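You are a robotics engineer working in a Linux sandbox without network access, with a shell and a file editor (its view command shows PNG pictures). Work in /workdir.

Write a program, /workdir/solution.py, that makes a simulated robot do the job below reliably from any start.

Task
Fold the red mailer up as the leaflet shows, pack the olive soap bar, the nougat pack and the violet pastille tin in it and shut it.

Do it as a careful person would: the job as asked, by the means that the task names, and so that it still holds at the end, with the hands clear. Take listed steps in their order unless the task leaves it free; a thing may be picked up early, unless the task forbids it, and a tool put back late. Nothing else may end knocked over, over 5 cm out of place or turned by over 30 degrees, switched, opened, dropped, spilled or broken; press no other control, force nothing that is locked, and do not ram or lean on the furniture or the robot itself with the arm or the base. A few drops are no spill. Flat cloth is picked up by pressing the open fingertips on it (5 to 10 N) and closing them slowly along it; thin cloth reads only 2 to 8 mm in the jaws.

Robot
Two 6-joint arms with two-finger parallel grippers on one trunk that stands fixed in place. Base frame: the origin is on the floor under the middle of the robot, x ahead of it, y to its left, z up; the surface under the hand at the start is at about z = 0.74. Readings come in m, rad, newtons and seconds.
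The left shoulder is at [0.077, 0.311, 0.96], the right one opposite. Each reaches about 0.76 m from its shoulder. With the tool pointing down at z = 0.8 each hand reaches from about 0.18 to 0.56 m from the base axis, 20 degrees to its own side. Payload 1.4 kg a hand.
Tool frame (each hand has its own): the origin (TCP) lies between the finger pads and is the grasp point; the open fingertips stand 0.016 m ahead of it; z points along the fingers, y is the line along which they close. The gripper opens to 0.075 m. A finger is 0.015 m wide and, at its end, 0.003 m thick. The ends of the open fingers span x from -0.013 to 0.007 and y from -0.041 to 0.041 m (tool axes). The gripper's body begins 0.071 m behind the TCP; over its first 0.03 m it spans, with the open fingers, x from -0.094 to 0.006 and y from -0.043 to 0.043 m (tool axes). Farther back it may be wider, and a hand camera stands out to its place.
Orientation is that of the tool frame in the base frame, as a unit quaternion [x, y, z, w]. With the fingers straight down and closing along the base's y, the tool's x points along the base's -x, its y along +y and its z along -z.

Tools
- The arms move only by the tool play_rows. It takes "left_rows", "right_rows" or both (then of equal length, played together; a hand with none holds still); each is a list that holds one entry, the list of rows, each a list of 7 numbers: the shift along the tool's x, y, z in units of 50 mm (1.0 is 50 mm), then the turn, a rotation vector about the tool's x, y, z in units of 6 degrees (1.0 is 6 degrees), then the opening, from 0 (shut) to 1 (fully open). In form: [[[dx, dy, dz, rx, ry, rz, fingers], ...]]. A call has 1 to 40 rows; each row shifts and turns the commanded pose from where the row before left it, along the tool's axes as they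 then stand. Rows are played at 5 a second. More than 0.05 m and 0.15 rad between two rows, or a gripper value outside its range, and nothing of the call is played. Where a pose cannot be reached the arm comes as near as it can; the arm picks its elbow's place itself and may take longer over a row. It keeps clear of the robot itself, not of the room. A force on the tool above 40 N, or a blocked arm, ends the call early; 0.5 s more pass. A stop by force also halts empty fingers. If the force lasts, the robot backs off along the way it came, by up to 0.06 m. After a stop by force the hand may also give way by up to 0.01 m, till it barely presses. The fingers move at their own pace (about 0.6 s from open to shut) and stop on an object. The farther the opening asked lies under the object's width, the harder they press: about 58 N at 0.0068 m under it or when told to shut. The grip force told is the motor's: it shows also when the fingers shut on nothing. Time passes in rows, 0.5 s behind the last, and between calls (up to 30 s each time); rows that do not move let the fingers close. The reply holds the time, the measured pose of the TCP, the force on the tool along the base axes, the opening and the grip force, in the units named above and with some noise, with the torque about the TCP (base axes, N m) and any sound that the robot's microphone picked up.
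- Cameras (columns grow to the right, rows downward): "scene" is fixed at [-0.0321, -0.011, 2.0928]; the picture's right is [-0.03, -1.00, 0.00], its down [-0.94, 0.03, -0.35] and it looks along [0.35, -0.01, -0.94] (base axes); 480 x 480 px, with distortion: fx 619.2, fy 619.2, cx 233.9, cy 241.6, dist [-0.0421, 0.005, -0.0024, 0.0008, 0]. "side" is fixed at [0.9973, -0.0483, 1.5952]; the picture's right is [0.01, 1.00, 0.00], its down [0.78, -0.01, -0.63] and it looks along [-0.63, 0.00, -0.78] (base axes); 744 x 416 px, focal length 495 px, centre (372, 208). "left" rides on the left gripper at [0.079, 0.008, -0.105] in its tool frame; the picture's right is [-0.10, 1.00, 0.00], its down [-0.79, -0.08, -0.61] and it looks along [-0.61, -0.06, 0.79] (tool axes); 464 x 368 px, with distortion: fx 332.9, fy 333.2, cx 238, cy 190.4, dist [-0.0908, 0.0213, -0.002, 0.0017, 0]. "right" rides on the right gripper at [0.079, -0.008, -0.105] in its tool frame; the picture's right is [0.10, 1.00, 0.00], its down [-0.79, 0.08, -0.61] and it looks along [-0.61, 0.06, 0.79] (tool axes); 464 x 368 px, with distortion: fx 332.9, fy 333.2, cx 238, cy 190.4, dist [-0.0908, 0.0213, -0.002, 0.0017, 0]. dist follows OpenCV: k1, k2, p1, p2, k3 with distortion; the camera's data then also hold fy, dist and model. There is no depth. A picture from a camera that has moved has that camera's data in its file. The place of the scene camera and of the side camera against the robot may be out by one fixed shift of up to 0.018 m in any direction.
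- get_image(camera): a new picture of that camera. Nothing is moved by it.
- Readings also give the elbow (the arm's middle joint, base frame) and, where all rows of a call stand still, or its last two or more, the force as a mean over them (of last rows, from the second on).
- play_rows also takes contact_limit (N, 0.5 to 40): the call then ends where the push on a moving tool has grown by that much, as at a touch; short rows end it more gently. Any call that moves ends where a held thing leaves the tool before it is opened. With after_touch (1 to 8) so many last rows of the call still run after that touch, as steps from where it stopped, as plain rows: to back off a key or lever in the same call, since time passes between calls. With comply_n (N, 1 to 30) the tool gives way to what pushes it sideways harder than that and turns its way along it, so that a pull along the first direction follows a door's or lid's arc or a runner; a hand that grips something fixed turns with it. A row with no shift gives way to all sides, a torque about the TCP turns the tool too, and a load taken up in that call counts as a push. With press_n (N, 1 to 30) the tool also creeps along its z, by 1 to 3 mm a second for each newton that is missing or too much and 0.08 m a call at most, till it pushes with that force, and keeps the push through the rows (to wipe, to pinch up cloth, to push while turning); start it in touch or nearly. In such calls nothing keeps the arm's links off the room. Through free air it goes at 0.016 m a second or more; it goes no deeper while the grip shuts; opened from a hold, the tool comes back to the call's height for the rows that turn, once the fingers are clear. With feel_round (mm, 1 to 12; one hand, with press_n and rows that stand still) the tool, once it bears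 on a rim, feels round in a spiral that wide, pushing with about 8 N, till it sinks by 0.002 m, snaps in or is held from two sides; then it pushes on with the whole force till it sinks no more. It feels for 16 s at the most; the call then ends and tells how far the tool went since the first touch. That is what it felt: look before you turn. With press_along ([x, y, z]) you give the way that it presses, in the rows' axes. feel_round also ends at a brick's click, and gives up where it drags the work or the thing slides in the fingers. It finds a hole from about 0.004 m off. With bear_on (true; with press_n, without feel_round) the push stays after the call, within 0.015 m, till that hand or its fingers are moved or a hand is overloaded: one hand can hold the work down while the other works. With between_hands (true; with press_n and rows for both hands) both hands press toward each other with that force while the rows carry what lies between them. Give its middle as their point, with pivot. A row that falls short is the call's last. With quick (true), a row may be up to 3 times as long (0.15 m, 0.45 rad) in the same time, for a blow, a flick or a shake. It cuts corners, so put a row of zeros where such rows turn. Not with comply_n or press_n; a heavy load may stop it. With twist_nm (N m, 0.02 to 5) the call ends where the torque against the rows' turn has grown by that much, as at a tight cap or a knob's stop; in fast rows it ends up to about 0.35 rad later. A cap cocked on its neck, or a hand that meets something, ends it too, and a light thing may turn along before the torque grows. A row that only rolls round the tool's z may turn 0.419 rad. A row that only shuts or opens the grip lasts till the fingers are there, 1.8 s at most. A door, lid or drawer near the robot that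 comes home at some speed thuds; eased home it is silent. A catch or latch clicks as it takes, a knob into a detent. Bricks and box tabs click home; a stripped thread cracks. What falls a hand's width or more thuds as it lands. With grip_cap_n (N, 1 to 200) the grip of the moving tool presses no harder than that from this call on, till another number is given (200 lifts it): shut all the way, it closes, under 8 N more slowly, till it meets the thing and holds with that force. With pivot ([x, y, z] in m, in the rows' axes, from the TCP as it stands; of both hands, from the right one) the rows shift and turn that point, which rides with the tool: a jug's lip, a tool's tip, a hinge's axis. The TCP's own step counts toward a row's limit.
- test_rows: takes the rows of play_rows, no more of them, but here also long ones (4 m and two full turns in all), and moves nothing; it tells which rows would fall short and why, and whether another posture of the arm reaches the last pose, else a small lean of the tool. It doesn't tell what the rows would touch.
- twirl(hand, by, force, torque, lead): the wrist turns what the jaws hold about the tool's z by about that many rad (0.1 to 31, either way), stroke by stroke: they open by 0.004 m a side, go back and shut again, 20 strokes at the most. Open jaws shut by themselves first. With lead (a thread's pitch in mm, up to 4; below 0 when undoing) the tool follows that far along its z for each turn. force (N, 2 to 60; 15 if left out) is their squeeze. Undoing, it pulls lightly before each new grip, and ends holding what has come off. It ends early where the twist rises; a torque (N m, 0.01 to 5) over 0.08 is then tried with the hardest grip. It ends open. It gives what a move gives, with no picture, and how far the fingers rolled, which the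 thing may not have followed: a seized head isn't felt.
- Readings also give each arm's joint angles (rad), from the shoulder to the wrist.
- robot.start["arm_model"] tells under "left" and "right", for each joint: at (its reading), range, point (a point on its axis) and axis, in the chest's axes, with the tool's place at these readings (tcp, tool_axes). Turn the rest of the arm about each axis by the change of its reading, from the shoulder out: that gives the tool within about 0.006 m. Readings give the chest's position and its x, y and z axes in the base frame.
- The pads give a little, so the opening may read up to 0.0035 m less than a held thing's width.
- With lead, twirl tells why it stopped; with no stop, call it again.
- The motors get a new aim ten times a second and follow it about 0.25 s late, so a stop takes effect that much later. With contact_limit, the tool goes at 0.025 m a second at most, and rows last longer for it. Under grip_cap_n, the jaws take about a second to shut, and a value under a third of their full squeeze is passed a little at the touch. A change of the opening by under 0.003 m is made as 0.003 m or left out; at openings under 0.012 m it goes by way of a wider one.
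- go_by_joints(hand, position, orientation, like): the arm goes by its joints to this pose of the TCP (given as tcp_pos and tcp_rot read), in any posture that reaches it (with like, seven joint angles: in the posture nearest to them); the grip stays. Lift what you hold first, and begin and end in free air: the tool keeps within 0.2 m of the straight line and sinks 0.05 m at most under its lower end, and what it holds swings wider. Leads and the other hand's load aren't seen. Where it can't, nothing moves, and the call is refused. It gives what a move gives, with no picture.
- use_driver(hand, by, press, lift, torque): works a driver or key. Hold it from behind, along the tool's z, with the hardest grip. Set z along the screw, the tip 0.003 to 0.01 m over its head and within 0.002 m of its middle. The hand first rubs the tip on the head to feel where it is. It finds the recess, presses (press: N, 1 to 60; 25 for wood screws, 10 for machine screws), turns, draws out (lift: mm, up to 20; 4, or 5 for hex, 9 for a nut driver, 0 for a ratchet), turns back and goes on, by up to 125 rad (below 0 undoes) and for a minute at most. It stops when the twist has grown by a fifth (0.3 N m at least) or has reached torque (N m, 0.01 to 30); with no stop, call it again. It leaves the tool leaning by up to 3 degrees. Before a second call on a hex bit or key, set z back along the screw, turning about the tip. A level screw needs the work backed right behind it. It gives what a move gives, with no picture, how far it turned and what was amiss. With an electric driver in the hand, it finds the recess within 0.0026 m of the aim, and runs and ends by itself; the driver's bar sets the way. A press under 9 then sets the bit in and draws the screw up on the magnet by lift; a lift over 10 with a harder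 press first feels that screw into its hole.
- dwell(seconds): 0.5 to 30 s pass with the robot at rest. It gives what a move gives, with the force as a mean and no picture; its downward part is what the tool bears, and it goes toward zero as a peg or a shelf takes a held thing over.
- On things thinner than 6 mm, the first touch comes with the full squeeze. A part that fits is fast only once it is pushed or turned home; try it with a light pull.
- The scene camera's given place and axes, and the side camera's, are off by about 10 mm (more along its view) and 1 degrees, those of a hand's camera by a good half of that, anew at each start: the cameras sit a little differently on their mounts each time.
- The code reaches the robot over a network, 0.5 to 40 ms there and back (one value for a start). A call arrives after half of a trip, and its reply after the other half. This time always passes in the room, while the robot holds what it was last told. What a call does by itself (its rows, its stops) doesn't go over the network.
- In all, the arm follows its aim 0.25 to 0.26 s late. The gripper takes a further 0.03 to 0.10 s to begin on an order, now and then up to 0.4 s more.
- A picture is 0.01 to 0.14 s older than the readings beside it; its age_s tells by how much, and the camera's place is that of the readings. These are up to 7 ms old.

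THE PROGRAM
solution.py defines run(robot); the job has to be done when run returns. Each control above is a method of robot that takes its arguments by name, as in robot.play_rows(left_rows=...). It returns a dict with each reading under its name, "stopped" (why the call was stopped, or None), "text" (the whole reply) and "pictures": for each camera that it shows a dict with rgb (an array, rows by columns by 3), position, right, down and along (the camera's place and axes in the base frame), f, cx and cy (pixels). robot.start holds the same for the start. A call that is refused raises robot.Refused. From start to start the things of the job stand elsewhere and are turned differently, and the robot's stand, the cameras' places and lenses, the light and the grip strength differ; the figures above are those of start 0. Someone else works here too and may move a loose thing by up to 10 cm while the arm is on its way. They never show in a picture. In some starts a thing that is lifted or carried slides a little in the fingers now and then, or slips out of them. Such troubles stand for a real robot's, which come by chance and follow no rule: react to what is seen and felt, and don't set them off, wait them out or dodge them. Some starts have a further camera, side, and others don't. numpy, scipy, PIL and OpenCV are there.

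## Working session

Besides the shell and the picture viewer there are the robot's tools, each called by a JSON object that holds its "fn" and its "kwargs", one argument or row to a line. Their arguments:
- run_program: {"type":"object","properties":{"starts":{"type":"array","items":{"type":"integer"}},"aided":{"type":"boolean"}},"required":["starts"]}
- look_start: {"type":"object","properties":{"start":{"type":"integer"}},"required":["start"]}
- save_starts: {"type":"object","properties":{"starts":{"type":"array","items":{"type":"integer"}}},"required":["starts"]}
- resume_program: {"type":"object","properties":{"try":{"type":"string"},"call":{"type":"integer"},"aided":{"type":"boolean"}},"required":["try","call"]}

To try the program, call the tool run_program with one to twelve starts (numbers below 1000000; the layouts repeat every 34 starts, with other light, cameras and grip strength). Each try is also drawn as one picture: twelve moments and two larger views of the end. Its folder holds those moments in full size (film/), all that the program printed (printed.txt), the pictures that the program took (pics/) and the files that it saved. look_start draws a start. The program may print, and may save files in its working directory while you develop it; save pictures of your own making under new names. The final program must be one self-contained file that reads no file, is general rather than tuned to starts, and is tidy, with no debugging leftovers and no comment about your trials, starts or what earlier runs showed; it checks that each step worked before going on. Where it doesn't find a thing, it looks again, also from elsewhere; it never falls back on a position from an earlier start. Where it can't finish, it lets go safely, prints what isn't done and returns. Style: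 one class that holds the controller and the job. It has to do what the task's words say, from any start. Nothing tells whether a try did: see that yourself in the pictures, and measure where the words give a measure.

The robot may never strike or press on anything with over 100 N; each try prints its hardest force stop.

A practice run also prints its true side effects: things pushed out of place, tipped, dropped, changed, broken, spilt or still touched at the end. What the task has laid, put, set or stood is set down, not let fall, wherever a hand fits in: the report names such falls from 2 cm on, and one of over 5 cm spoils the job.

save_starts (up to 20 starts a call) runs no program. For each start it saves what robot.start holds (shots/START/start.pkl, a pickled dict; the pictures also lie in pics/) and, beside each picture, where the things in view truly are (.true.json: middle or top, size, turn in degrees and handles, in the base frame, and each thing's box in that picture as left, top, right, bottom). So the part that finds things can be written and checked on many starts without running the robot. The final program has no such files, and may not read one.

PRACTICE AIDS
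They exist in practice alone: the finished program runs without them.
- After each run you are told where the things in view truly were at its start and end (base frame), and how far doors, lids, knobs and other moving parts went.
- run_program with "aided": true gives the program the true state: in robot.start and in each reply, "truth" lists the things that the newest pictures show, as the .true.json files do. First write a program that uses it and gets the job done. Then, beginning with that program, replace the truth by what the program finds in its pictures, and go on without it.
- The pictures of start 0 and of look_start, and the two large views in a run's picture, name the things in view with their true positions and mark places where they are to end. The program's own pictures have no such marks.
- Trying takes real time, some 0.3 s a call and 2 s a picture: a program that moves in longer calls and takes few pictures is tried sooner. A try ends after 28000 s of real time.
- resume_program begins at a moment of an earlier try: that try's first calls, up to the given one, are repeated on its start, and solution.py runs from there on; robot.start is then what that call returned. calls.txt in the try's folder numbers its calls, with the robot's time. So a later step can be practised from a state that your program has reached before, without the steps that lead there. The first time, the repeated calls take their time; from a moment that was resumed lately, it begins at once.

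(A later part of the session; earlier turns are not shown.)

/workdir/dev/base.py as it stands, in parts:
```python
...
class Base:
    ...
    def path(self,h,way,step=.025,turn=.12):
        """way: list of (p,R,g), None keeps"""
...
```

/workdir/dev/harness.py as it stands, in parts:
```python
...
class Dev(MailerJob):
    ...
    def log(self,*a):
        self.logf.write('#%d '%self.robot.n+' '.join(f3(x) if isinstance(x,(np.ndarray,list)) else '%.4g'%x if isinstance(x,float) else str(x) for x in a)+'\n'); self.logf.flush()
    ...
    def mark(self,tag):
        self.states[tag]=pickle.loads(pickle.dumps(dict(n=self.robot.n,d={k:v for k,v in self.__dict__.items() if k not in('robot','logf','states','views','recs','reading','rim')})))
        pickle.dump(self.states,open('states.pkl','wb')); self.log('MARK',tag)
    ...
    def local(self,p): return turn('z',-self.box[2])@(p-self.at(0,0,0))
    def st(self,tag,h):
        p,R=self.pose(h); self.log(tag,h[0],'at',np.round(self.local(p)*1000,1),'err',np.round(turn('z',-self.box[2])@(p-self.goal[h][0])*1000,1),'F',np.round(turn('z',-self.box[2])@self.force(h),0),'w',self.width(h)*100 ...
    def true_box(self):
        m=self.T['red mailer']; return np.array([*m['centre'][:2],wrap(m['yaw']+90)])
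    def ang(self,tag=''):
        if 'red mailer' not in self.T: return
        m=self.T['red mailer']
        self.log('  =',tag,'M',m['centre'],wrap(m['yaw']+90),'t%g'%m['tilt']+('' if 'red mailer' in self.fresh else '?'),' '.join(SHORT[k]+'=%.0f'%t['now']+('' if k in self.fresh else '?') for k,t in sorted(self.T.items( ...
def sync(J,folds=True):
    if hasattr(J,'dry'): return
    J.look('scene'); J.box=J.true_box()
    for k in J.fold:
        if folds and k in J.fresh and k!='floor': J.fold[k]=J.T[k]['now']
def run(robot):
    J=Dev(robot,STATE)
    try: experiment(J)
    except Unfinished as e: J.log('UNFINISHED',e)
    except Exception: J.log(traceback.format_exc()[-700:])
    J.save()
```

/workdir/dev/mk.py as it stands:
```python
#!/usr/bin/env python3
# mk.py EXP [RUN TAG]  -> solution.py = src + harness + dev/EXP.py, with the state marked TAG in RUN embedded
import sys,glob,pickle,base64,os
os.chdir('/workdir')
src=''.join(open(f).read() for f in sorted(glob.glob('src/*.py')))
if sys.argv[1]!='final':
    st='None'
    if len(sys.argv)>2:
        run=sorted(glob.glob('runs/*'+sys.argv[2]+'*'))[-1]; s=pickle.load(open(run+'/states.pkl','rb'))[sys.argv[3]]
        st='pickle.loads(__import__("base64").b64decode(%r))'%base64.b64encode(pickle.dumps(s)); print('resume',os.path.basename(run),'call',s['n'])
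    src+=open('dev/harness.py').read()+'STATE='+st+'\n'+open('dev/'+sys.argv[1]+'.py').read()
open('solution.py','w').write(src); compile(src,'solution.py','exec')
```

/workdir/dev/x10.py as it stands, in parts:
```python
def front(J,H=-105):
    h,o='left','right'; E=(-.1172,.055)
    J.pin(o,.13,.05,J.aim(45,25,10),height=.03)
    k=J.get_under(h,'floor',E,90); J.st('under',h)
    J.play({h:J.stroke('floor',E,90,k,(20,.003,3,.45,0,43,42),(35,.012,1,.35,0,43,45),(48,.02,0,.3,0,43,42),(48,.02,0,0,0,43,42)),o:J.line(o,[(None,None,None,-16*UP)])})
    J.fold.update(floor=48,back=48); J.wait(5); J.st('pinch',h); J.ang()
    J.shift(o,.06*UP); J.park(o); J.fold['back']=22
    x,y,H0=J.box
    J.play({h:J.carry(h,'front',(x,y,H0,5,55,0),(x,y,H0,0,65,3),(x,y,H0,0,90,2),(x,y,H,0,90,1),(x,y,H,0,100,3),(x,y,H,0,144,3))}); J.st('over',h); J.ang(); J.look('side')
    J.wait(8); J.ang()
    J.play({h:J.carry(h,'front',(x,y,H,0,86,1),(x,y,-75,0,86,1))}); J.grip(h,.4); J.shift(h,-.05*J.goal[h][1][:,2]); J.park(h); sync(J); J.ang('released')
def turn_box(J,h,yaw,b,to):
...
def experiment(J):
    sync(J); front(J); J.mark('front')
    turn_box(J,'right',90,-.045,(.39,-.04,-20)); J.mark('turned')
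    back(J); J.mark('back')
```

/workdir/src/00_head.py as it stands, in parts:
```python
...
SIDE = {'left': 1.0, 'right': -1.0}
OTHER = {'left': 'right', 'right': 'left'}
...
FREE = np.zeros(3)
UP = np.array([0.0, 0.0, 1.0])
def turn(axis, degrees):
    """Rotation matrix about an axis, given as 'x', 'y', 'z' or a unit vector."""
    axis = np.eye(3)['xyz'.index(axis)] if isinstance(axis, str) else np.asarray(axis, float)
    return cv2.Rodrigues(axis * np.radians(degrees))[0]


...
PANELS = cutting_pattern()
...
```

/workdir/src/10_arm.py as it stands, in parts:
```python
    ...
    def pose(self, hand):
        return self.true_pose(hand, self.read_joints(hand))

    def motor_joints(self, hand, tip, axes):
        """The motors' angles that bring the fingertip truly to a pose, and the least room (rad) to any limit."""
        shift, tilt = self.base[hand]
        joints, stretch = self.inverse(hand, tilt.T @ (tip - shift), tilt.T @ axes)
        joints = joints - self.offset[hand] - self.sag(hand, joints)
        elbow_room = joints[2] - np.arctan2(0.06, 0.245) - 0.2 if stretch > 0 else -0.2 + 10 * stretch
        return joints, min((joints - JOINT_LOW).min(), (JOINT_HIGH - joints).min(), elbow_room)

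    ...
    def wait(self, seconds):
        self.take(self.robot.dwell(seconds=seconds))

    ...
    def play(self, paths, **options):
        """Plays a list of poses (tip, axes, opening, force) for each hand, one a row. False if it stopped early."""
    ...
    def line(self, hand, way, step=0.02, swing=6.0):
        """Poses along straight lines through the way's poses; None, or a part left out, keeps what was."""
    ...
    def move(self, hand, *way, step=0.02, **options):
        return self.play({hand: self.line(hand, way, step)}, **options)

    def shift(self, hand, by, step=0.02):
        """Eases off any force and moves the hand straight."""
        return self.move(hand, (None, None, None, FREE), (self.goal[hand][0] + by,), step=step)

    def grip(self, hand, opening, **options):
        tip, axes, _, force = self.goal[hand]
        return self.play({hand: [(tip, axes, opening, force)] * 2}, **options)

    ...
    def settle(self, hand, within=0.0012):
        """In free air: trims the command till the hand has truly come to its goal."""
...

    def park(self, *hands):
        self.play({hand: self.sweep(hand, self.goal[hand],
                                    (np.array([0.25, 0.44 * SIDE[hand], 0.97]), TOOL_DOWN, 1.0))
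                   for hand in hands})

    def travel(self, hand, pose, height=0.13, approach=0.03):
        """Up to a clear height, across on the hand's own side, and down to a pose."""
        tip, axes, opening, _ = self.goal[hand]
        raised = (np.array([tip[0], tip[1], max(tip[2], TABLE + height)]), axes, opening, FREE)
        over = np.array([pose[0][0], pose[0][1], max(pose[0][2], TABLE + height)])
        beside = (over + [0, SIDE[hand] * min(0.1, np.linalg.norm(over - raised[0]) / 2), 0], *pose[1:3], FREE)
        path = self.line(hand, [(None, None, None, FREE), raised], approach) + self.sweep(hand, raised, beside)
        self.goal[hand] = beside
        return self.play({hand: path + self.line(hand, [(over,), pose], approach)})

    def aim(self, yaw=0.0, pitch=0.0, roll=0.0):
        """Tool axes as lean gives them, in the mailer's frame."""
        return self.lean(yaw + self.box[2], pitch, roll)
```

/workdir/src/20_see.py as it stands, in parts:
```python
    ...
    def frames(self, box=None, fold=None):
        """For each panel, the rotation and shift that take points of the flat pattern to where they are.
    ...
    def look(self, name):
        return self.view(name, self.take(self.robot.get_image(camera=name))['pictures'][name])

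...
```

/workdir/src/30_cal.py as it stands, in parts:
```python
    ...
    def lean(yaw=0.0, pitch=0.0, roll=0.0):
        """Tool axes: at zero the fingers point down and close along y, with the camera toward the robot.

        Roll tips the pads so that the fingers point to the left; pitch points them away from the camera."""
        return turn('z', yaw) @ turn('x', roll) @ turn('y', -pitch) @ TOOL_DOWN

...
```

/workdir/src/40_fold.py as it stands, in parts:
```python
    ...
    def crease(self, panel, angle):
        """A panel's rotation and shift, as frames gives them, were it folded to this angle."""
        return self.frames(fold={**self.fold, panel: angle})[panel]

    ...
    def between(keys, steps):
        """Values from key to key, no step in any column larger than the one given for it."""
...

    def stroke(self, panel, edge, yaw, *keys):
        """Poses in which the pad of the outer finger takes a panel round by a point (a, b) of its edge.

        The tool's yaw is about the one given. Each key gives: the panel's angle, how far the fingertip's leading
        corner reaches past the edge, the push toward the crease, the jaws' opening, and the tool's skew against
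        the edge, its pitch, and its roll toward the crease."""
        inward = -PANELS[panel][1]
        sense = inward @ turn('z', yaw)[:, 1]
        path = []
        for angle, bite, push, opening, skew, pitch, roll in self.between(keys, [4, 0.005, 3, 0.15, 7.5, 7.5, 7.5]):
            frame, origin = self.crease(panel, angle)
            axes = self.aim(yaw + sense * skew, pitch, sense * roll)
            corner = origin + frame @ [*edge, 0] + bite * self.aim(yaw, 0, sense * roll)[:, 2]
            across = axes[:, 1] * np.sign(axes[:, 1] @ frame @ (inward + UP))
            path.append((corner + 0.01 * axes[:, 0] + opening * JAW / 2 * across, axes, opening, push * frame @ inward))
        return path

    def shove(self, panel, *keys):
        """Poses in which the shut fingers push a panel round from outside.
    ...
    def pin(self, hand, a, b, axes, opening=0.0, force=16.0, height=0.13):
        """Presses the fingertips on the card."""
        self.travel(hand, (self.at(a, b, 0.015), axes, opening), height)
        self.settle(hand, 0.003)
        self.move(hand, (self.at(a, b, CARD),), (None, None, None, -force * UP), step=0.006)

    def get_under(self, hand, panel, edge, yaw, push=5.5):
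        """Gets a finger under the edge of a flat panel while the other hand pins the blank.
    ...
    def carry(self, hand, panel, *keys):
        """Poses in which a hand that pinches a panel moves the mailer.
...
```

```bash
cd /workdir; python3 - <<'E'
s=open('dev/x10.py').read()
s=s.replace("def front(J,H=-105):","def front(J,H=-105,P=33,eb=.055):").replace("E=(-.1172,.055)","E=(-.1172,eb)")
s=s.replace("(35,.012,1,.35,0,43,45),(48,.02,0,.3,0,43,42),(48,.02,0,0,0,43,42)","(35,.012,1,.35,0,P,45),(48,.02,0,.3,0,P,42),(48,.02,0,0,0,P,42)")
open('dev/x10.py','w').write(s)
E
python3 dev/mk.py x10 031 placed; cat > tmp/d.py <<'E'
import sys; sys.path.insert(0,'/workdir/dev'); import fake,solution as S
P=[(x,y) for x in (.375,.435) for y in (-.05,.07)]
for p,H in ((35,-105),(28,-105),(20,-105),(28,-115)):
    print(p,H); fake.run(lambda J:S.front(J,H,p),[[*q,-65] for q in P])
E
time python3 tmp/d.py
```

```text
resume 031_start6 call 61
35 -105
[0.375, -0.05, -65] over: room_l=-23(far) | released: card_l=1(front)
[0.375, 0.07, -65] released: card_l=1(front)
[0.435, -0.05, -65] over: room_l=-43(far) | released: room_l=-23(far) card_l=1(front)
[0.435, 0.07, -65] released: card_l=1(front)
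28 -105
[0.375, -0.05, -65] over: room_l=-55(far) | released: room_l=-30(far)
[0.375, 0.07, -65] ok
[0.435, -0.05, -65] over: room_l=-78(far) | released: room_l=-56(far)
[0.435, 0.07, -65] ok
20 -105
[0.375, -0.05, -65] over: room_l=-86(far) | released: room_l=-62(far)
[0.375, 0.07, -65] ok
[0.435, -0.05, -65] over: room_l=-113(far) | released: room_l=-91(far)
[0.435, 0.07, -65] ok
28 -115
[0.375, -0.05, -65] over: room_l=-21(far) | released: card_l=7(front)
[0.375, 0.07, -65] released: card_l=7(front)
[0.435, -0.05, -65] over: room_l=-42(far) | released: room_l=-26(far) card_l=7(front)
[0.435, 0.07, -65] released: card_l=7(front)
real	0m6.921s
user	0m6.915s
sys	0m0.084s
```

```bash
cd /workdir; cat > tmp/d.py <<'E'
import sys; sys.path.insert(0,'/workdir/dev'); import fake,solution as S
P=[(x,y) for x in (.375,.435) for y in (-.05,.07)]
for p,H,eb in ((38,-105,.03),(38,-112,.03),(42,-105,.028),(40,-105,-.03)):
    print(p,H,eb); fake.run(lambda J:S.front(J,H,p,eb),[[*q,-65] for q in P])
E
time python3 tmp/d.py
```

```text
38 -105 0.03
[0.375, -0.05, -65] released: card_l=1(RFE)
[0.375, 0.07, -65] released: card_l=1(RFE)
[0.435, -0.05, -65] released: card_l=1(RFE)
[0.435, 0.07, -65] released: card_l=1(RFE)
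38 -112 0.03
[0.375, -0.05, -65] released: card_l=0(RFE)
[0.375, 0.07, -65] released: card_l=0(RFE)
[0.435, -0.05, -65] released: card_l=0(RFE)
[0.435, 0.07, -65] released: card_l=0(RFE)
42 -105 0.028
[0.375, -0.05, -65] under: plat_l=14 | over: card_l=4(RFE) | released: plat_l=14 card_l=0(RFE)
[0.375, 0.07, -65] under: plat_l=14 | pinch: room_l=8(j3) | over: card_l=4(RFE) | released: plat_l=14 card_l=0(RFE)
[0.435, -0.05, -65] over: card_l=4(RFE) | released: card_l=0(RFE)
[0.435, 0.07, -65] over: card_l=4(RFE) | released: card_l=0(RFE)
40 -105 -0.03
[0.375, -0.05, -65] under: plat_l=-13 | pinch: plat_l=0 | over: plat_l=0 | released: plat_l=0
[0.375, 0.07, -65] under: room_l=0(j3) plat_l=-13 | pinch: room_l=-3(j3) plat_l=0 | over: plat_l=0 | released: plat_l=0
[0.435, -0.05, -65] ok
[0.435, 0.07, -65] ok
real	0m6.596s
user	0m6.593s
sys	0m0.077s
```

```bash
cd /workdir; python3 - <<'E'
s=open('dev/x10.py').read()
s=s.replace("H=-105,P=33,eb=.055","H=-105,P=38,eb=.03").replace("J.shift(h,-.05*J.goal[h][1][:,2]); J.park(h); sync(J); J.ang('released')","J.shift(h,.08*UP); J.park(h); sync(J); J.ang('released')")
s=s.replace("(.39,-.04,-20)","(.39,-.04,-28)")
open('dev/x10.py','w').write(s)
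E
python3 dev/mk.py x10 031 placed; cat > tmp/d.py <<'E'
import sys; sys.path.insert(0,'/workdir/dev'); import fake,solution as S
fake.run(S.experiment,[[.391,-.042,-62]])
E
time python3 tmp/d.py
```

```text
resume 031_start6 call 61
[0.391, -0.042, -62] released: card_l=1(RFE) | at: room_r=-1(j4) | lid0: table_r=5
real	0m1.396s
user	0m1.487s
sys	0m0.075s
```

{"fn": "resume_program", "kwargs": {
  "try": "031_start6",
  "call": 61,
  "aided": true
}}

```text
start 6: the program ran to its end; ended at 220 s after 43 calls; force stops 0; side effects: tw leg3 tipped; tw leg3 was pushed out of place; picture: runs/032_start6/film.png
truly, at the start (base frame, m): red mailer middle [0.417, -0.08, 0.741], turned -90.0 degrees; olive soap bar middle [0.566, 0.16, 0.748], turned -23.0 degrees; red mailer inside top [0.421, -0.08, 0.743], turned -90.0 degrees; nougat pack middle [0.536, -0.344, 0.748], turned -64.0 degrees; violet pastille tin middle [0.382, 0.238, 0.748], turned -32.0 degrees; red mailer right front ear middle [0.333, -0.194, 0.741], turned to -0.0 degrees (shut 90.0, open 0.0); red mailer front wall middle [0.332, -0.08, 0.741], turned to 0.0 degrees (shut 90.0, open 0.0); red mailer left front ear middle [0.333, 0.034, 0.741], turned to -0.0 degrees (shut 90.0, open 0.0); red mailer right outer wall middle [0.417, -0.205, 0.741], turned to -0.0 degrees (shut 90.0, open 0.0); red mailer right wall top middle [0.417, -0.24, 0.741], turned to 0.0 degrees (shut 90.0, open 0.0); red mailer left wall top middle [0.417, 0.08, 0.741], turned to 0.0 degrees (shut 90.0, open 0.0); red mailer left inner wall middle [0.417, 0.114, 0.741], turned to 0.0 degrees (shut 90.0, open 0.0); red mailer left outer wall middle [0.417, 0.045, 0.741], turned to -0.0 degrees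 (shut 90.0, open 0.0); red mailer right inner wall middle [0.417, -0.274, 0.741], turned to 0.0 degrees (shut 90.0, open 0.0); red mailer right back ear middle [0.501, -0.194, 0.741], turned to 0.0 degrees (shut 90.0, open 0.0); red mailer back wall middle [0.503, -0.08, 0.741], turned to -0.0 degrees (shut 90.0, open 0.0)
truly, at the end (base frame, m): red mailer middle [0.394, -0.043, 0.742], turned -119.0 degrees; olive soap bar middle [0.578, 0.158, 0.748], turned -7.0 degrees; red mailer inside top [0.397, -0.045, 0.744], turned -119.0 degrees; nougat pack middle [0.551, -0.331, 0.748], turned -64.0 degrees; violet pastille tin middle [0.382, 0.238, 0.748], turned -32.0 degrees; small tower leg middle [0.299, -0.414, 0.766], turned -90.0 degrees; small tower leg middle [0.305, -0.483, 0.766], turned 90.0 degrees; tower arch middle [0.368, -0.435, 0.762], turned -90.0 degrees; small tower leg middle [0.299, -0.546, 0.766], turned 0.0 degrees; tower arch middle [0.368, -0.52, 0.762], turned -90.0 degrees; tower arch middle [0.42, -0.435, 0.762], turned -90.0 degrees; small tower leg middle [0.299, -0.603, 0.766], turned -90.0 degrees; tower arch middle [0.42, -0.52, 0.762], turned -90.0 degrees; narrow tower shaft middle [0.34, -0.66, 0.761], turned -90.0 degrees; large tower leg middle [0.487, -0.517, 0.773], turned -90.0 degrees; large tower leg middle [0.497, -0.403, 0.756], turned 154.0 degrees
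truly, parts that move: red mailer right front ear turns from 90 (shut) to 0 (open) degrees: -0 at the start, -7.3 to -0 on the way, -1.2 at the end; red mailer front wall turns from 90 (shut) to 0 (open) degrees: 0 at the start, 0 to 140 on the way, 82.7 at the end; red mailer left front ear turns from 90 (shut) to 0 (open) degrees: -0 at the start, -7.3 to -0 on the way, -1.2 at the end; red mailer right outer wall turns from 90 (shut) to 0 (open) degrees: -0 at the start, -0 to 0.1 on the way, 0.1 at the end; red mailer right wall top turns from 90 (shut) to 0 (open) degrees: 0 at the start, -0.1 to 0 on the way, -0.1 at the end; red mailer left wall top turns from 90 (shut) to 0 (open) degrees: 0 at the start, 0 to 0.1 on the way, -0 at the end; red mailer left inner wall turns from 90 (shut) to 0 (open) degrees: 0 at the start, 0 to 0.1 on the way, 0.1 at the end; red mailer left outer wall turns from 90 (shut) to 0 (open) degrees: -0 at the start, -0.1 to 1.2 on the way, -0.1 at the end
```

```bash
cd /workdir; dev/lg
```

```text
== runs/032_start6
#68 under l at [-89.8 21.9 32.1] err [7.9 -1.9 1.5] F [-3 -0 1] w 33.8
#70 pinch l at [-65.9 21.1 88.2] err [-22.8 -1.1 -21.1] F [-3 -2 1] w 3
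#70 = M [.394 -.047 .774] -62 t25 back=16 front=28 lid=9
#74 over l at [-22.5 23.6 25.4] err [1.5 1.4 2.1] F [-9 -5 6] w 2.5
#74 = M [.398 -.047 .743] -103 t2 back=3 flap=2? front=140 LFE=-4 lid=7? RFE=-4
#76 = M [.398 -.047 .743] -103 t2 back=3 flap=2? front=140 LFE=-7 lid=7? RFE=-7
#81 = released M [.397 -.045 .743] -75 t2 back=2? flap=2? front=83? LFE=-1? lid=7? RFE=-1?
#81 MARK front
#84 pinch r at [-56.1 -46.3 34.6] err [.4 -1.3 -2.8] F [0 0 1] w 2
#85 turned r at [-53.9 -43.8 31.4] err [2.7 1.2 -6] F [-1 -2 1] w 2
#89 = turned M [.394 -.043 .742] -29 t1 back=1? flap=2? front=83? LFE=-1? lid=7? RFE=-1?
#89 MARK turned
#91 UNREACH right [.3952 -.4031 .8903] -.01627 [-.5503 .8461 1.128 1.552 .8866 -.5576]
#92 STOP [('right', 'row 9: joint 4 at its end (1 is at the shoulder')]
#92 at r at [184.6 -302 135.6] err [0 0 0] F [-6 1 0] w 22.2
#93 lid0 r at [186 -111.9 23] err [5.4 -1.9 6] F [-6 -1 7] w 0
#94 = M [.394 -.043 .742] -29 t0 back=2 flap=1 front=83? LFE=-1 lid=-1 RFE=-1?
#95 lid1 r at [61.6 -73 120.5] err [.9 -3 -7] F [2 0 -1] w 0
#96 = M [.394 -.043 .742] -29 t0 back=2 flap=1? front=83? LFE=-1 lid=-1? RFE=-1
#97 lid2 r at [-35.2 -61.9 69.6] err [1.4 -1.9 -4.6] F [-0 -0 2] w 0
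#98 = M [.394 -.043 .742] -29 t0 back=2? flap=1? front=83 LFE=-1 lid=-1? RFE=-1
#104 = back M [.394 -.043 .742] -29 t1 back=2? flap=1? front=83? LFE=-1? lid=-1? RFE=-1?
#104 MARK back
```

View /workdir/runs/032_start6/film.png

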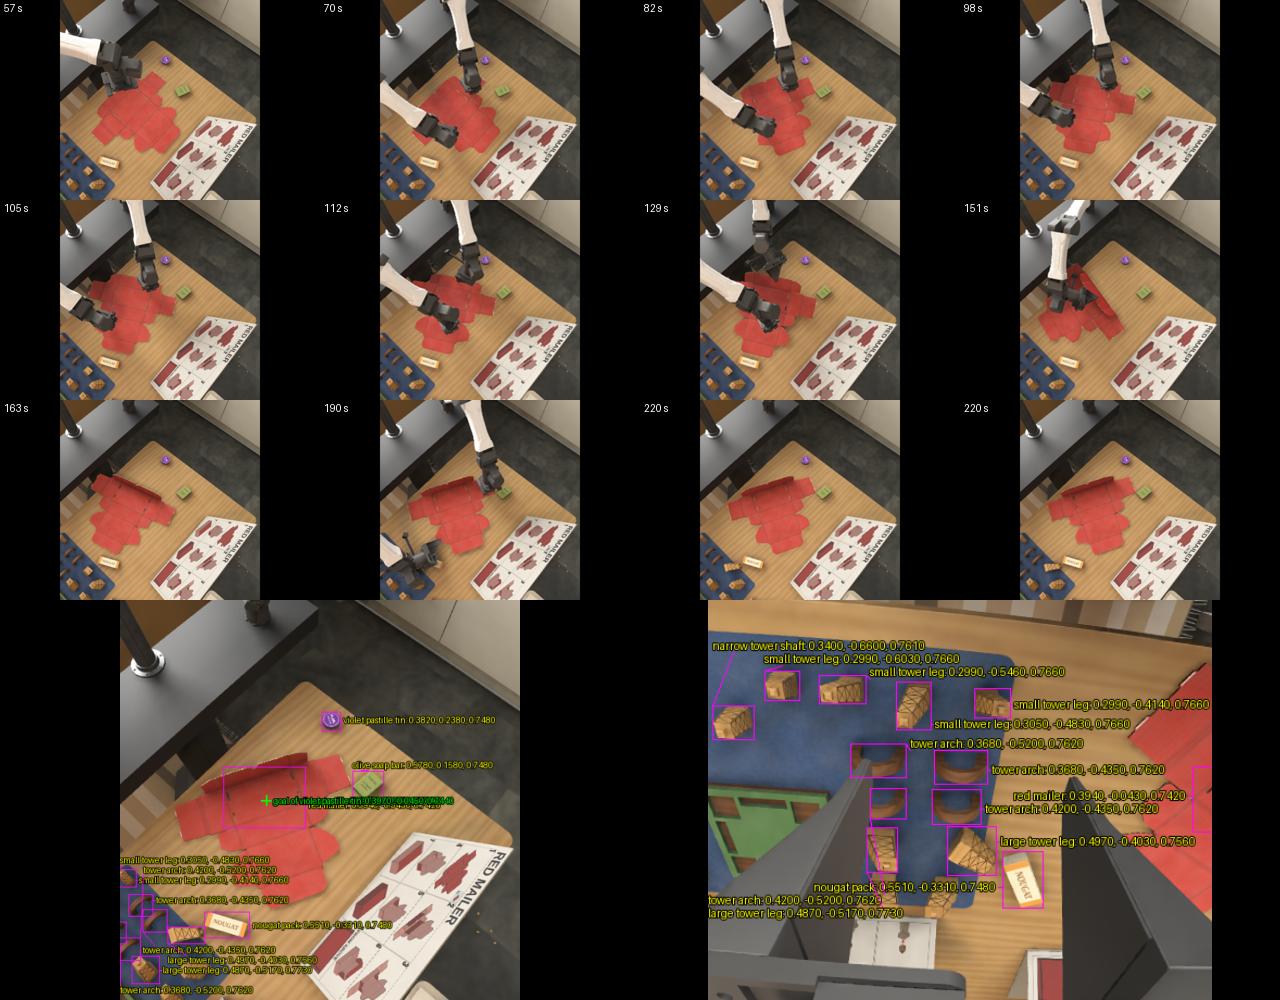

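```bash
cd /workdir; ls runs/032_start6 runs/032_start6/film; sed -n 60,80p runs/032_start6/calls.txt | cut -c1-250; python3 - <<'E'
import pickle,numpy as np
np.set_printoptions(precision=3,suppress=True,linewidth=200)
for n,d in pickle.load(open('runs/032_start6/recs.pkl','rb')):
    if 65<=n<=75:
        for h in d: print(n,h[0],d[h][0],np.degrees(d[h][1]-d[h][0]).round(1),d[h][2],d[h][3])
E
```

```text
runs/032_start6:
calls.txt
film
film.png
log.txt
pics
printed.txt
recs.pkl
solution.py
states.pkl
views.pkl

runs/032_start6/film:
00_57s.png
01_70s.png
02_82s.png
03_98s.png
04_105s.png
05_112s.png
06_129s.png
07_151s.png
08_163s.png
09_190s.png
10_220s.png
11_220s.png
60 105.0 s play_rows
61 105.0 s get_image
62 105.1 s get_image
63 108.0 s play_rows
64 109.7 s play_rows
65 112.5 s play_rows
66 114.0 s play_rows
67 114.8 s play_rows
68 117.9 s play_rows
69 121.1 s play_rows
70 126.6 s dwell
71 128.5 s play_rows
72 131.6 s play_rows
73 140.2 s play_rows
74 142.6 s play_rows
75 142.6 s get_image
76 151.2 s dwell
77 156.3 s play_rows
78 157.6 s play_rows
79 159.1 s play_rows
80 162.9 s play_rows
65 l [0.561 0.629 1.921 0.367 1.394 0.714] [ 0.  -0.5  0.1  0.1 -0.   0. ] [ 1.6 -0.4  2.2] [0.   0.04 0.03]
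65 r [0.34  0.887 1.808 0.314 1.683 0.639] [-0.2 -7.4 -2.5 -6.5 -0.8  0.2] [-2.8 -0.3 22.7] [ 0.02 -0.2  -0.07]
66 l [0.577 0.689 1.897 0.331 1.408 0.726] [-0.5 -1.7 -0.1  3.8 -0.2 -0.3] [2.4 2.2 7.5] [ 0.3   0.1  -0.04]
66 r [0.34  0.887 1.808 0.314 1.683 0.639] [-0.2 -7.4 -2.5 -6.5 -0.8  0.2] [-2.5 -1.3 22.1] [ 0.   -0.15 -0.07]
67 l [0.586 0.675 1.866 0.27  1.381 0.74 ] [-0.6 -0.8  1.1  5.2  1.  -0.8] [-6.8  8.9  4.5] [ 0.1  -0.02 -0.04]
67 r [0.356 0.888 1.811 0.32  1.653 0.644] [-0.8 -7.2 -3.1 -6.1  0.7 -0. ] [-4.4 -3.  21.9] [ 0.01 -0.24 -0.08]
68 l [ 0.952  0.439  2.583 -0.809  2.217  1.489] [-0.3  0.3  1.2  3.9  2.3 -0.9] [-1.3  2.4  1.3] [0.26 0.11 0.02]
68 r [0.356 0.888 1.811 0.32  1.653 0.644] [-0.8 -7.2 -3.1 -6.1  0.9 -0. ] [-3.1 -3.6 23.3] [ 0.   -0.24 -0.02]
69 l [ 0.895  0.217  2.444 -0.454  2.107  1.391] [ 0.1 -0.1  1.1  4.4  1.  -0.4] [-2.7  2.4  1.7] [ 0.08  0.08 -0.01]
69 r [0.34  0.887 1.808 0.314 1.683 0.639] [-0.  -7.  -3.4 -5.4 -0.6  0.3] [-3.3 -2.7 23. ] [ 0.04 -0.23 -0.02]
70 l [ 0.895  0.217  2.444 -0.454  2.107  1.391] [ 0.1 -0.1  1.1  4.4  1.  -0.4] [-2.8  1.7  1. ] [0.13 0.09 0.02]
70 r [0.34  0.887 1.808 0.314 1.683 0.639] [-0.  -7.  -3.4 -5.4 -0.6  0.3] [-2.9 -2.3 22.5] [ 0.05 -0.21  0.01]
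71 l [ 0.895  0.217  2.444 -0.454  2.107  1.391] [ 0.1 -0.1  0.8  0.5  0.6 -0.1] [-2.1  1.7 -0.5] [ 0.05  0.01 -0.02]
71 r [0.34  0.658 1.672 0.411 1.671 0.649] [ 0.   0.5 -0.5  0.2  0.3  0.3] [ 5.8  1.9 -2.3] [-0.02  0.09  0.09]
72 l [ 0.895  0.217  2.444 -0.454  2.107  1.391] [ 0.2 -0.1  0.7  0.5  0.6  0. ] [-1.3  2.5  0.5] [ 0.    0.03 -0.01]
72 r [-0.515  0.079  1.752  1.371  1.557 -0.516] [ 0.2  0.3  0.1 -0.4  0.1  0.3] [ 4.1 -0.9  1.1] [-0.01 -0.04 -0.07]
73 l [1.102 1.29  0.934 0.954 2.616 0.55 ] [ -9.9 -33.8  46.8 -46.4 -25.4  -7.2] [-2.4  2.4  5.1] [-0.14  0.    0.09]
73 r [-0.515  0.079  1.752  1.371  1.557 -0.516] [ 0.2  0.3  0.1 -0.4  0.1  0.3] [ 1.1 -0.4 -0.5] [-0.05  0.02 -0.03]
74 l [1.102 1.29  0.934 0.954 2.616 0.55 ] [-0.1 -2.1 -0.4  0.2  1.7  0.1] [-2.4  9.9  5.8] [-0.34  0.09 -0.11]
74 r [-0.515  0.079  1.752  1.371  1.557 -0.516] [ 0.2  0.3  0.1 -0.4  0.1  0.3] [ 1.2 -0.9  0.6] [-0.02  0.05 -0.03]
```

```bash
cd /workdir; python3 - <<'E'
s=open('src/10_arm.py').read()
s=s.replace("""        beside = (over + [0, SIDE[hand] * min(0.1, np.linalg.norm(over - raised[0]) / 2), 0], *pose[1:3], FREE)
""","""        aside = over + [0, SIDE[hand] * min(0.1, np.linalg.norm(over - raised[0]) / 2), 0]
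        beside = (aside if self.motor_joints(hand, aside, pose[1])[1] > 0.1 else over, *pose[1:3], FREE)
""")
s=s.replace("""    def park(self, *hands):""","""    def catch_up(self, hand, way, most=8.0):
        \"\"\"Under load: pushes harder along a way till the hand is at its goal. Gives what it still lags by.\"\"\"
        for _ in range(3):
            lag, force = (self.goal[hand][0] - self.pose(hand)[0]) @ way, self.goal[hand][3]
            if abs(lag) < 0.003 or (force @ way) * np.sign(lag) >= most:
                break
            self.move(hand, (None, None, None, force + way * np.clip(180 * lag, -3, 3)))
        return (self.goal[hand][0] - self.pose(hand)[0]) @ way

    def park(self, *hands):""")
open('src/10_arm.py','w').write(s)
s=open('src/40_fold.py').read()
s=s.replace("def stroke(self, panel, edge, yaw, *keys):","def stroke(self, panel, edge, yaw, *keys, lift=0.0):")
s=s.replace("axes, opening, push * frame @ inward))","axes, opening,\n                         frame @ (push * inward + lift * UP)))")
open('src/40_fold.py','w').write(s)
E
cat > dev/x10.py <<'E'
def front(J,H=-105,P=38,eb=.03,hold=(.095,.05),hl=(45,25,10),top=95):
    h,o='left','right'; E=(-.1172,eb)
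    J.pin(o,*hold,J.aim(*hl),height=.03)
    k=J.get_under(h,'floor',E,90); J.st('under',h)
    k2=(22,.004,2,.45,0,43,42); k3=(45,.016,0,.4,0,P,45)
    J.play({h:J.stroke('floor',E,90,k,k2,lift=1.5),o:J.line(o,[(None,None,None,-16*UP)])}); J.st('22',h)
    J.play({h:J.stroke('floor',E,90,k2,k3,lift=1.5)}); J.st('45',h); J.look('scene'); J.ang()
    J.log(J.catch_up(h,J.crease('floor',45)[0][:,2]),J.goal[h][3]); J.look('scene'); J.ang()
    tip,R,op,F=J.stroke('floor',E,90,(45,.02,0,0,0,P,45))[0]
    J.move(h,(tip,R,op)); J.grip(h,0.)
    J.fold.update(floor=45,back=45); J.st('pinch',h); J.look('scene'); J.ang()
    x,y,H0=J.box
    J.play({o:J.line(o,[(None,None,None,FREE),(J.goal[o][0]+.06*UP,)]),h:J.line(h,[(None,None,None,-3*UP)])}); J.park(o); J.st('free',h)
    path=[]
    for t in np.arange(49,top+1,4):
        J.fold['back']=t; path+=J.carry(h,'front',(x,y,H0,t,0,4))
    J.play({h:path}); J.st('top',h); J.look('scene'); J.ang(); J.wait(6); J.look('side'); J.ang()
    J.fold['back']=.58*top
    J.play({h:J.carry(h,'front',(x,y,H0,55,0,2),(x,y,H0,5,55,0),(x,y,H0,0,65,3),(x,y,H0,0,90,2),(x,y,H,0,90,1))}); J.st('down',h); J.look('scene'); J.ang()
    J.play({h:J.carry(h,'front',(x,y,H,0,100,3),(x,y,H,0,147,3))}); J.st('over',h); J.look('side'); J.ang()
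    J.wait(8); J.ang()
    J.play({h:J.carry(h,'front',(x,y,H,0,86,1),(x,y,-75,0,86,1))}); J.grip(h,.4); J.shift(h,.08*UP); J.park(h); sync(J); J.ang('released')
def turn_box(J,h,yaw,b,to):
    f,og=J.frames()['front']; R=turn('z',J.box[2])@turn('y',J.fold['front']-90)@J.lean(yaw); p=og+f@[-.09,b,0]
    J.travel(h,(p-.045*R[:,2],R,.4),height=.11); J.settle(h,.002); J.move(h,(p,),(None,None,0.)); J.grip(h,0.); J.st('pinch',h)
    J.play({h:J.carry(h,'front',(*to,0,J.fold['front'],1))}); J.st('turned',h); J.grip(h,.4); J.shift(h,-.05*J.goal[h][1][:,2]); J.park(h); sync(J); J.ang('turned')
def back(J,yaw=10,roll=62):
    h,o='right','left'; t=J.fold['back']
    J.pin(o,0,.187,J.aim(0,15,0),.85,force=14)
    K=[(t-6,.19,-.17,yaw,0,roll),(t-6,.19,-.11,yaw,0,roll),(90,.19,-.07,yaw,0,roll-4),(150,.18,-.06,yaw,0,42)]
    J.travel(h,J.shove('back',K[0])[0],height=.14); J.settle(h,.003); J.st('at',h)
    for i in range(3):
        J.play({h:J.shove('back',*K[i:i+2])}); J.st('lid%d'%i,h); J.look('side'); J.ang()
    J.wait(8); J.play({h:J.shove('back',K[3],(72,.19,-.08,yaw,0,roll-8),(72,.19,-.19,yaw,0,roll-8))}); J.fold['back']=86; J.park(h); J.shift(o,.08*UP); J.park(o); sync(J); J.ang('back')
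def experiment(J):
    sync(J); front(J); J.mark('front')
    turn_box(J,'right',90,-.045,(.39,-.04,-28)); J.mark('turned')
    if J.fold['back']<40: return
    back(J); J.mark('back')
E
python3 dev/mk.py x10 031 placed; cat > tmp/d.py <<'E'
import sys; sys.path.insert(0,'/workdir/dev'); import fake,solution as S
fake.run(S.experiment,[[.391,-.042,-62]])
P=[(x,y) for x in (.375,.435) for y in (-.05,.07)]
fake.run(S.front,[[*q,-65] for q in P])
E
time python3 tmp/d.py
```

```text
resume 031_start6 call 61
[0.391, -0.042, -62] free: card_r=7(floor) | down: room_l=-87(j4) plat_l=-45 table_l=-69 | released: room_l=3(j4) plat_l=3 table_l=-6 | back: card_l=8(LW)
[0.375, -0.05, -65] free: card_r=7(floor) | down: room_l=-89(j4) plat_l=-45 table_l=-69 | released: room_l=-4(j4) plat_l=-11 table_l=-6
[0.375, 0.07, -65] free: card_r=7(floor) | down: room_l=-106(j4) plat_l=-45 table_l=-69 | released: room_l=1(j4) plat_l=-9 table_l=-6
[0.435, -0.05, -65] free: card_r=7(floor) | down: room_l=-62(j4) plat_l=-7 table_l=-69 | released: table_l=-6
[0.435, 0.07, -65] free: card_r=7(floor) | down: room_l=-71(j4) plat_l=-13 table_l=-69 | released: table_l=-6
real	0m3.333s
user	0m3.285s
sys	0m0.105s
```

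```bash
cd /workdir; python3 - <<'E'
s=open('dev/x10.py').read()
s=s.replace("""    path=[]
    for t in np.arange(49,top+1,4):
        J.fold['back']=t; path+=J.carry(h,'front',(x,y,H0,t,0,4))
""","""    path=J.carry(h,'front',(x,y,H0,top,0,4)); J.fold['back']=top
""")
s=s.replace("""    J.fold['back']=.58*top
""","""    J.fold['back']=.58*top
""")
open('dev/x10.py','w').write(s)
E
python3 dev/mk.py x10 031 placed; python3 tmp/d.py
```

```text
resume 031_start6 call 61
[0.391, -0.042, -62] free: card_r=7(floor) | top: room_l=-54(far) | over: card_l=0(lid) | released: card_l=1(lid) | back: card_l=8(LW)
[0.375, -0.05, -65] free: card_r=7(floor) | top: room_l=-47(far) | over: card_l=0(lid) | released: card_l=1(lid)
[0.375, 0.07, -65] free: card_r=7(floor) | over: card_l=0(lid) | released: card_l=1(lid)
[0.435, -0.05, -65] free: card_r=7(floor) | top: room_l=-76(far) | down: room_l=-25(far) | over: room_l=-21(far) card_l=0(lid) | released: card_l=1(lid)
[0.435, 0.07, -65] free: card_r=7(floor) | over: card_l=0(lid) | released: card_l=1(lid)
```

```bash
cd /workdir; python3 - <<'E'
s=open('dev/x10.py').read()
s=s.replace("path=J.carry(h,'front',(x,y,H0,top,0,4));","H0=-95; y=max(y,0.); path=J.carry(h,'front',(x,y,H0,45,0,1),(x,y,H0,52,0,4),(x,y,H0,top,0,4));")
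s=s.replace("(x,y,H0,55,0,2),(x,y,H0,5,55,0),(x,y,H0,0,65,3),(x,y,H0,0,90,2),(x,y,H,0,90,1)","(x,y,H0,70,0,2),(x,y,H0,5,65,0),(x,y,H0,0,75,3),(x,y,H0,0,90,2),(x,y,H,0,90,1)")
open('dev/x10.py','w').write(s)
E
python3 dev/mk.py x10 031 placed; python3 tmp/d.py
```

```text
resume 031_start6 call 61
[0.391, -0.042, -62] free: card_r=7(floor) | over: card_l=0(lid) | released: card_l=1(lid) | back: card_l=8(LW)
[0.375, -0.05, -65] free: card_r=7(floor) | over: card_l=0(lid) | released: card_l=1(lid)
[0.375, 0.07, -65] free: card_r=7(floor) | over: card_l=0(lid) | released: card_l=1(lid)
[0.435, -0.05, -65] free: card_r=7(floor) | over: card_l=0(lid) | released: card_l=1(lid)
[0.435, 0.07, -65] free: card_r=7(floor) | over: card_l=0(lid) | released: card_l=1(lid)
```

{"fn": "resume_program", "kwargs": {
  "try": "031_start6",
  "call": 61,
  "aided": true
}}

```text
start 6: the program ran to its end; ended at 237 s after 62 calls; force stops 0; side effects: none; picture: runs/033_start6/film.png
truly, at the start (base frame, m): red mailer middle [0.417, -0.08, 0.741], turned -90.0 degrees; olive soap bar middle [0.566, 0.16, 0.748], turned -23.0 degrees; red mailer inside top [0.421, -0.08, 0.743], turned -90.0 degrees; nougat pack middle [0.536, -0.344, 0.748], turned -64.0 degrees; violet pastille tin middle [0.382, 0.238, 0.748], turned -32.0 degrees; red mailer right front ear middle [0.333, -0.194, 0.741], turned to -0.0 degrees (shut 90.0, open 0.0); red mailer front wall middle [0.332, -0.08, 0.741], turned to 0.0 degrees (shut 90.0, open 0.0); red mailer left front ear middle [0.333, 0.034, 0.741], turned to -0.0 degrees (shut 90.0, open 0.0); red mailer right outer wall middle [0.417, -0.205, 0.741], turned to -0.0 degrees (shut 90.0, open 0.0); red mailer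 right wall top middle [0.417, -0.24, 0.741], turned to 0.0 degrees (shut 90.0, open 0.0); red mailer left wall top middle [0.417, 0.08, 0.741], turned to 0.0 degrees (shut 90.0, open 0.0); red mailer left inner wall middle [0.417, 0.114, 0.741], turned to 0.0 degrees (shut 90.0, open 0.0); red mailer left outer wall middle [0.417, 0.045, 0.741], turned to -0.0 degrees (shut 90.0, open 0.0); red mailer right inner wall middle [0.417, -0.274, 0.741], turned to 0.0 degrees (shut 90.0, open 0.0); red mailer right back ear middle [0.501, -0.194, 0.741], turned to 0.0 degrees (shut 90.0, open 0.0); red mailer back wall middle [0.503, -0.08, 0.741], turned to -0.0 degrees (shut 90.0, open 0.0)
truly, at the end (base frame, m): red mailer middle [0.394, -0.042, 0.742], turned -153.0 degrees; olive soap bar middle [0.578, 0.157, 0.748], turned -7.0 degrees; red mailer inside top [0.396, -0.045, 0.743], turned -153.0 degrees; nougat pack middle [0.536, -0.344, 0.748], turned -64.0 degrees; violet pastille tin middle [0.382, 0.238, 0.748], turned -32.0 degrees; small tower leg middle [0.299, -0.414, 0.766], turned -90.0 degrees; small tower leg middle [0.305, -0.483, 0.766], turned 90.0 degrees; tower arch middle [0.368, -0.435, 0.762], turned -90.0 degrees; small tower leg middle [0.299, -0.546, 0.766], turned 0.0 degrees; tower arch middle [0.368, -0.52, 0.762], turned -90.0 degrees; tower arch middle [0.42, -0.435, 0.762], turned -90.0 degrees; small tower leg middle [0.299, -0.603, 0.766], turned -90.0 degrees; tower arch middle [0.42, -0.52, 0.762], turned -90.0 degrees; large tower leg middle [0.497, -0.431, 0.773], turned 180.0 degrees; narrow tower shaft middle [0.34, -0.66, 0.761], turned -90.0 degrees; large tower leg middle [0.487, -0.517, 0.773], turned -90.0 degrees
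truly, parts that move: red mailer right front ear turns from 90 (shut) to 0 (open) degrees: -0 at the start, -0 to -0 on the way, 0 at the end; red mailer front wall turns from 90 (shut) to 0 (open) degrees: 0 at the start, 0 to 0.7 on the way, 0.6 at the end; red mailer left front ear turns from 90 (shut) to 0 (open) degrees: -0 at the start, -0 to -0 on the way, 0 at the end; red mailer right outer wall turns from 90 (shut) to 0 (open) degrees: -0 at the start, -0 to 0.2 on the way, 0.1 at the end; red mailer right wall top turns from 90 (shut) to 0 (open) degrees: 0 at the start, 0 to 0 on the way, -0 at the end; red mailer left wall top turns from 90 (shut) to 0 (open) degrees: 0 at the start, 0 to 0.1 on the way, 0 at the end; red mailer left inner wall turns from 90 (shut) to 0 (open) degrees: 0 at the start, 0 to 0.1 on the way, -0 at the end; red mailer left outer wall turns from 90 (shut) to 0 (open) degrees: -0 at the start, -0 to 0.3 on the way, -0 at the end
```

```bash
cd /workdir; dev/lg
```

```text
== runs/033_start6
#70 under l at [-63.6 16.4 51.9] err [34 -7.4 21.4] F [0 0 2] w 35.5
#71 22 l at [-65.2 21 84.5] err [19.7 -1.7 15.6] F [2 0 -2] w 35.5
#72 45 l at [-29.1 21.8 128.6] err [11.7 -.3 11.1] F [-0 -1 -0] w 29.5
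#73 = M [.391 -.042 .742] -62 t0 
#76 .00548 [-.2328 .4377 -.4958]
#77 = M [.391 -.042 .742] -62 t0 
#79 pinch l at [-53.2 22.3 98.2] err [-4.7 .2 -5.9] F [-0 -0 1] w 0
#80 = M [.391 -.042 .742] -62 t0 
#82 free l at [-64.5 18.5 82.8] err [-16 -3.6 -21.3] F [-1 -0 0] w 0
#83 top l at [56.5 9.8 122.6] err [-10.1 -12.3 -23.4] F [-5 -3 -1] w 0
#84 = M [.391 -.042 .742] -62 t0 
#86 = M [.391 -.042 .742] -62 t0 
#87 down l at [-57 15.8 33.1] err [-3 -6.3 -5.5] F [0 -2 1] w 0
#88 = M [.391 -.042 .742] -62 t0 
#89 over l at [-24.8 15.2 7.6] err [-1.9 -6.9 -14.1] F [-4 -3 2] w 0
#90 = M [.391 -.042 .742] -62 t0 
#91 = M [.391 -.042 .742] -62 t0 
#96 = released M [.391 -.042 .742] -62 t0 
#96 MARK front
#100 pinch r at [-58.2 -44.5 36] err [-1.7 .5 -1.4] F [-1 0 1] w 0
#101 turned r at [-57.7 -45 31.3] err [-1.2 -0 -6.1] F [1 2 -0] w 0
#105 = turned M [.391 -.042 .742] -62 t0 
#105 MARK turned
#105 UNREACH left [.5561 .0708 .87] -.2133 [.4519 1.228 .2339 1.352 1.42 -.6416]
#111 at r at [142.2 -170 102.4] err [-2 -0 -.9] F [1 -1 2] w 0
#112 lid0 r at [150.2 -109 92.3] err [-2.9 1 -3.4] F [0 -4 4] w 0
#113 = M [.394 -.042 .742] -62 t0 
#114 lid1 r at [59.6 -71.5 131.6] err [-1.1 -1.5 -5.9] F [1 0 -1] w 0
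#115 = M [.394 -.042 .742] -62 t0 
#116 lid2 r at [-51.5 -59.4 66.1] err [.9 .6 -2.9] F [0 -2 -3] w 0
#117 = M [.394 -.042 .742] -62 t0 
#120 UNREACH left [.5561 .0458 .823] -.04418 [.4949 1.242 .396 1.169 1.429 -.599]
#123 = back M [.394 -.042 .742] -63 t0 
#123 MARK back
```

```bash
cd /workdir
cat > dev/x11.py <<'E'
def trick(J,hand,panel,edge,yaw,keys,quick=False):
    holder=OTHER[hand]; way,crease=PANELS[panel][1:3]; inward=turn('z',J.box[2])@-way; r=way[:2]@edge-crease
    def pose(L,push,down,S,P,R):
        t,a,o,f=J.stroke(panel,edge,yaw,(np.degrees(L/1000/r),.0015 if L==0 else 0,push,.55,S,P,R))[0]; return t,a,o,f-down*UP
    tip,axes,op,F=pose(*keys[0])
    J.travel(hand,(tip+.008*(UP-inward),axes,op),height=.03); J.settle(hand)
    J.move(hand,(tip-.008*inward,None,None,-5*UP),(tip,None,None,2*inward-5*UP),step=.004)
    pr=J.goal[holder][3][2]*UP
    J.play({hand:J.line(hand,[(None,None,None,F)]),holder:J.line(holder,[(None,None,None,pr-keys[0][1]/3*inward)])})
    e0=J.local(J.pose(hand)[0])-J.local(J.goal[hand][0])
    J.play({hand:[pose(*k) for k in J.between(keys,[5,3,2,7.5,7.5,7.5])]},**({'quick':True} if quick else {}))
    e=J.local(J.pose(hand)[0])-J.local(J.goal[hand][0]); J.look('scene')
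    J.log('e0',np.round(e0*1000),'e',np.round(e*1000),'tilt',J.T['red mailer']['tilt'],'back',J.T.get('back',{}).get('now'),J.true_box())
    J.play({hand:J.line(hand,[(None,None,None,FREE),(J.goal[hand][0]-.03*inward,)]),holder:J.line(holder,[(None,None,None,pr)])}); J.look('scene'); J.box=J.true_box()
def V(p):
    end=(18,p,0,-4,38,36)
    return dict(
    b=[(0,p,4,18,-2,12),(6,p,2,18,22,12),(6,p,1,-8,22,25),end],
    c=[(0,p,4,18,-2,12),(5,p,2,12,18,16),(8,p,0,-6,28,26),end],
    d=[(0,p,4,18,-2,12),(10,p,0,14,20,14),(10,p,0,-8,26,26),end],
    e=[(0,p,4,10,-2,16),(6,p,3,6,22,18),(8,p,1,-10,28,28),end],
    f=[(0,p,4,18,-12,12),(8,p,2,18,14,12),(8,p,1,-10,20,25),end])
def experiment(J):
    sync(J); J.max_stops=3
    J.pin('right',.095,.05,J.aim(45,25,10),height=.03)
    for p in (5,8):
        for n,k in V(p).items():
            J.log(n,p); trick(J,'left','floor',(-.1172,.03),90,k)
E
python3 dev/mk.py x11 031 placed
```

```text
resume 031_start6 call 61
```

{"fn": "resume_program", "kwargs": {
  "try": "031_start6",
  "call": 61,
  "aided": true
}}

```text
start 6: the program ran to its end; ended at 193 s after 73 calls; force stops 3, the hardest at 46 N; side effects: none; picture: runs/034_start6/film.png
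truly, at the start (base frame, m): red mailer middle [0.417, -0.08, 0.741], turned -90.0 degrees; olive soap bar middle [0.566, 0.16, 0.748], turned -23.0 degrees; red mailer inside top [0.421, -0.08, 0.743], turned -90.0 degrees; nougat pack middle [0.536, -0.344, 0.748], turned -64.0 degrees; violet pastille tin middle [0.382, 0.238, 0.748], turned -32.0 degrees; red mailer right front ear middle [0.333, -0.194, 0.741], turned to -0.0 degrees (shut 90.0, open 0.0); red mailer front wall middle [0.332, -0.08, 0.741], turned to 0.0 degrees (shut 90.0, open 0.0); red mailer left front ear middle [0.333, 0.034, 0.741], turned to -0.0 degrees (shut 90.0, open 0.0); red mailer right outer wall middle [0.417, -0.205, 0.741], turned to -0.0 degrees (shut 90.0, open 0.0); red mailer right wall top middle [0.417, -0.24, 0.741], turned to 0.0 degrees (shut 90.0, open 0.0); red mailer left wall top middle [0.417, 0.08, 0.741], turned to 0.0 degrees (shut 90.0, open 0.0); red mailer left inner wall middle [0.417, 0.114, 0.741], turned to 0.0 degrees (shut 90.0, open 0.0); red mailer left outer wall middle [0.417, 0.045, 0.741], turned to -0.0 degrees (shut 90.0, open 0.0); red mailer right inner wall middle [0.417, -0.274, 0.741], turned to 0.0 degrees (shut 90.0, open 0.0); red mailer right back ear middle [0.501, -0.194, 0.741], turned to 0.0 degrees (shut 90.0, open 0.0); red mailer back wall middle [0.503, -0.08, 0.741], turned to -0.0 degrees (shut 90.0, open 0.0)
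truly, at the end (base frame, m): red mailer middle [0.44, -0.12, 0.742], turned -158.0 degrees; olive soap bar middle [0.578, 0.157, 0.748], turned -7.0 degrees; red mailer inside top [0.442, -0.124, 0.743], turned -158.0 degrees; nougat pack middle [0.55, -0.394, 0.748], turned -68.0 degrees; violet pastille tin middle [0.382, 0.238, 0.748], turned -32.0 degrees; red mailer front wall middle [0.409, -0.041, 0.742], turned to 0.0 degrees (shut 90.0, open 0.0); red mailer left outer wall middle [0.556, -0.074, 0.742], turned to 0.0 degrees (shut 90.0, open 0.0); red mailer back wall middle [0.472, -0.2, 0.741], turned to -0.0 degrees (shut 90.0, open 0.0); red mailer left front ear middle [0.515, 0.0, 0.742], turned to 0.0 degrees (shut 90.0, open 0.0); red mailer left back ear middle [0.577, -0.157, 0.742], turned to 0.1 degrees (shut 90.0, open 0.0); red mailer left wall top middle [0.589, -0.061, 0.742], turned to 0.1 degrees (shut 90.0, open 0.0); red mailer right front ear middle [0.303, -0.084, 0.742], turned to 0.0 degrees (shut 90.0, open 0.0); red mailer left inner wall middle [0.621, -0.049, 0.742], turned to 0.0 degrees (shut 90.0, open 0.0); red mailer right outer wall middle [0.324, -0.167, 0.742], turned to 0.0 degrees (shut 90.0, open 0.0); red mailer right back ear middle [0.365, -0.241, 0.742], turned to 0.1 degrees (shut 90.0, open 0.0); red mailer lid middle [0.503, -0.278, 0.742], turned to 0.0 degrees (shut 90.0, open 0.0)
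truly, parts that move: red mailer right front ear turns from 90 (shut) to 0 (open) degrees: -0 at the start, -0 to -0 on the way, 0 at the end; red mailer front wall turns from 90 (shut) to 0 (open) degrees: 0 at the start, -0.1 to 0.8 on the way, 0 at the end; red mailer left front ear turns from 90 (shut) to 0 (open) degrees: -0 at the start, -0 to -0 on the way, 0 at the end; red mailer right outer wall turns from 90 (shut) to 0 (open) degrees: -0 at the start, -0 to -0 on the way, 0 at the end; red mailer right wall top turns from 90 (shut) to 0 (open) degrees: 0 at the start, 0 to 0 on the way, 0 at the end; red mailer left wall top turns from 90 (shut) to 0 (open) degrees: 0 at the start, 0 to 0.1 on the way, 0.1 at the end; red mailer left inner wall turns from 90 (shut) to 0 (open) degrees: 0 at the start, 0 to 0.1 on the way, 0 at the end; red mailer left outer wall turns from 90 (shut) to 0 (open) degrees: -0 at the start, -0 to 0.5 on the way, 0 at the end
```

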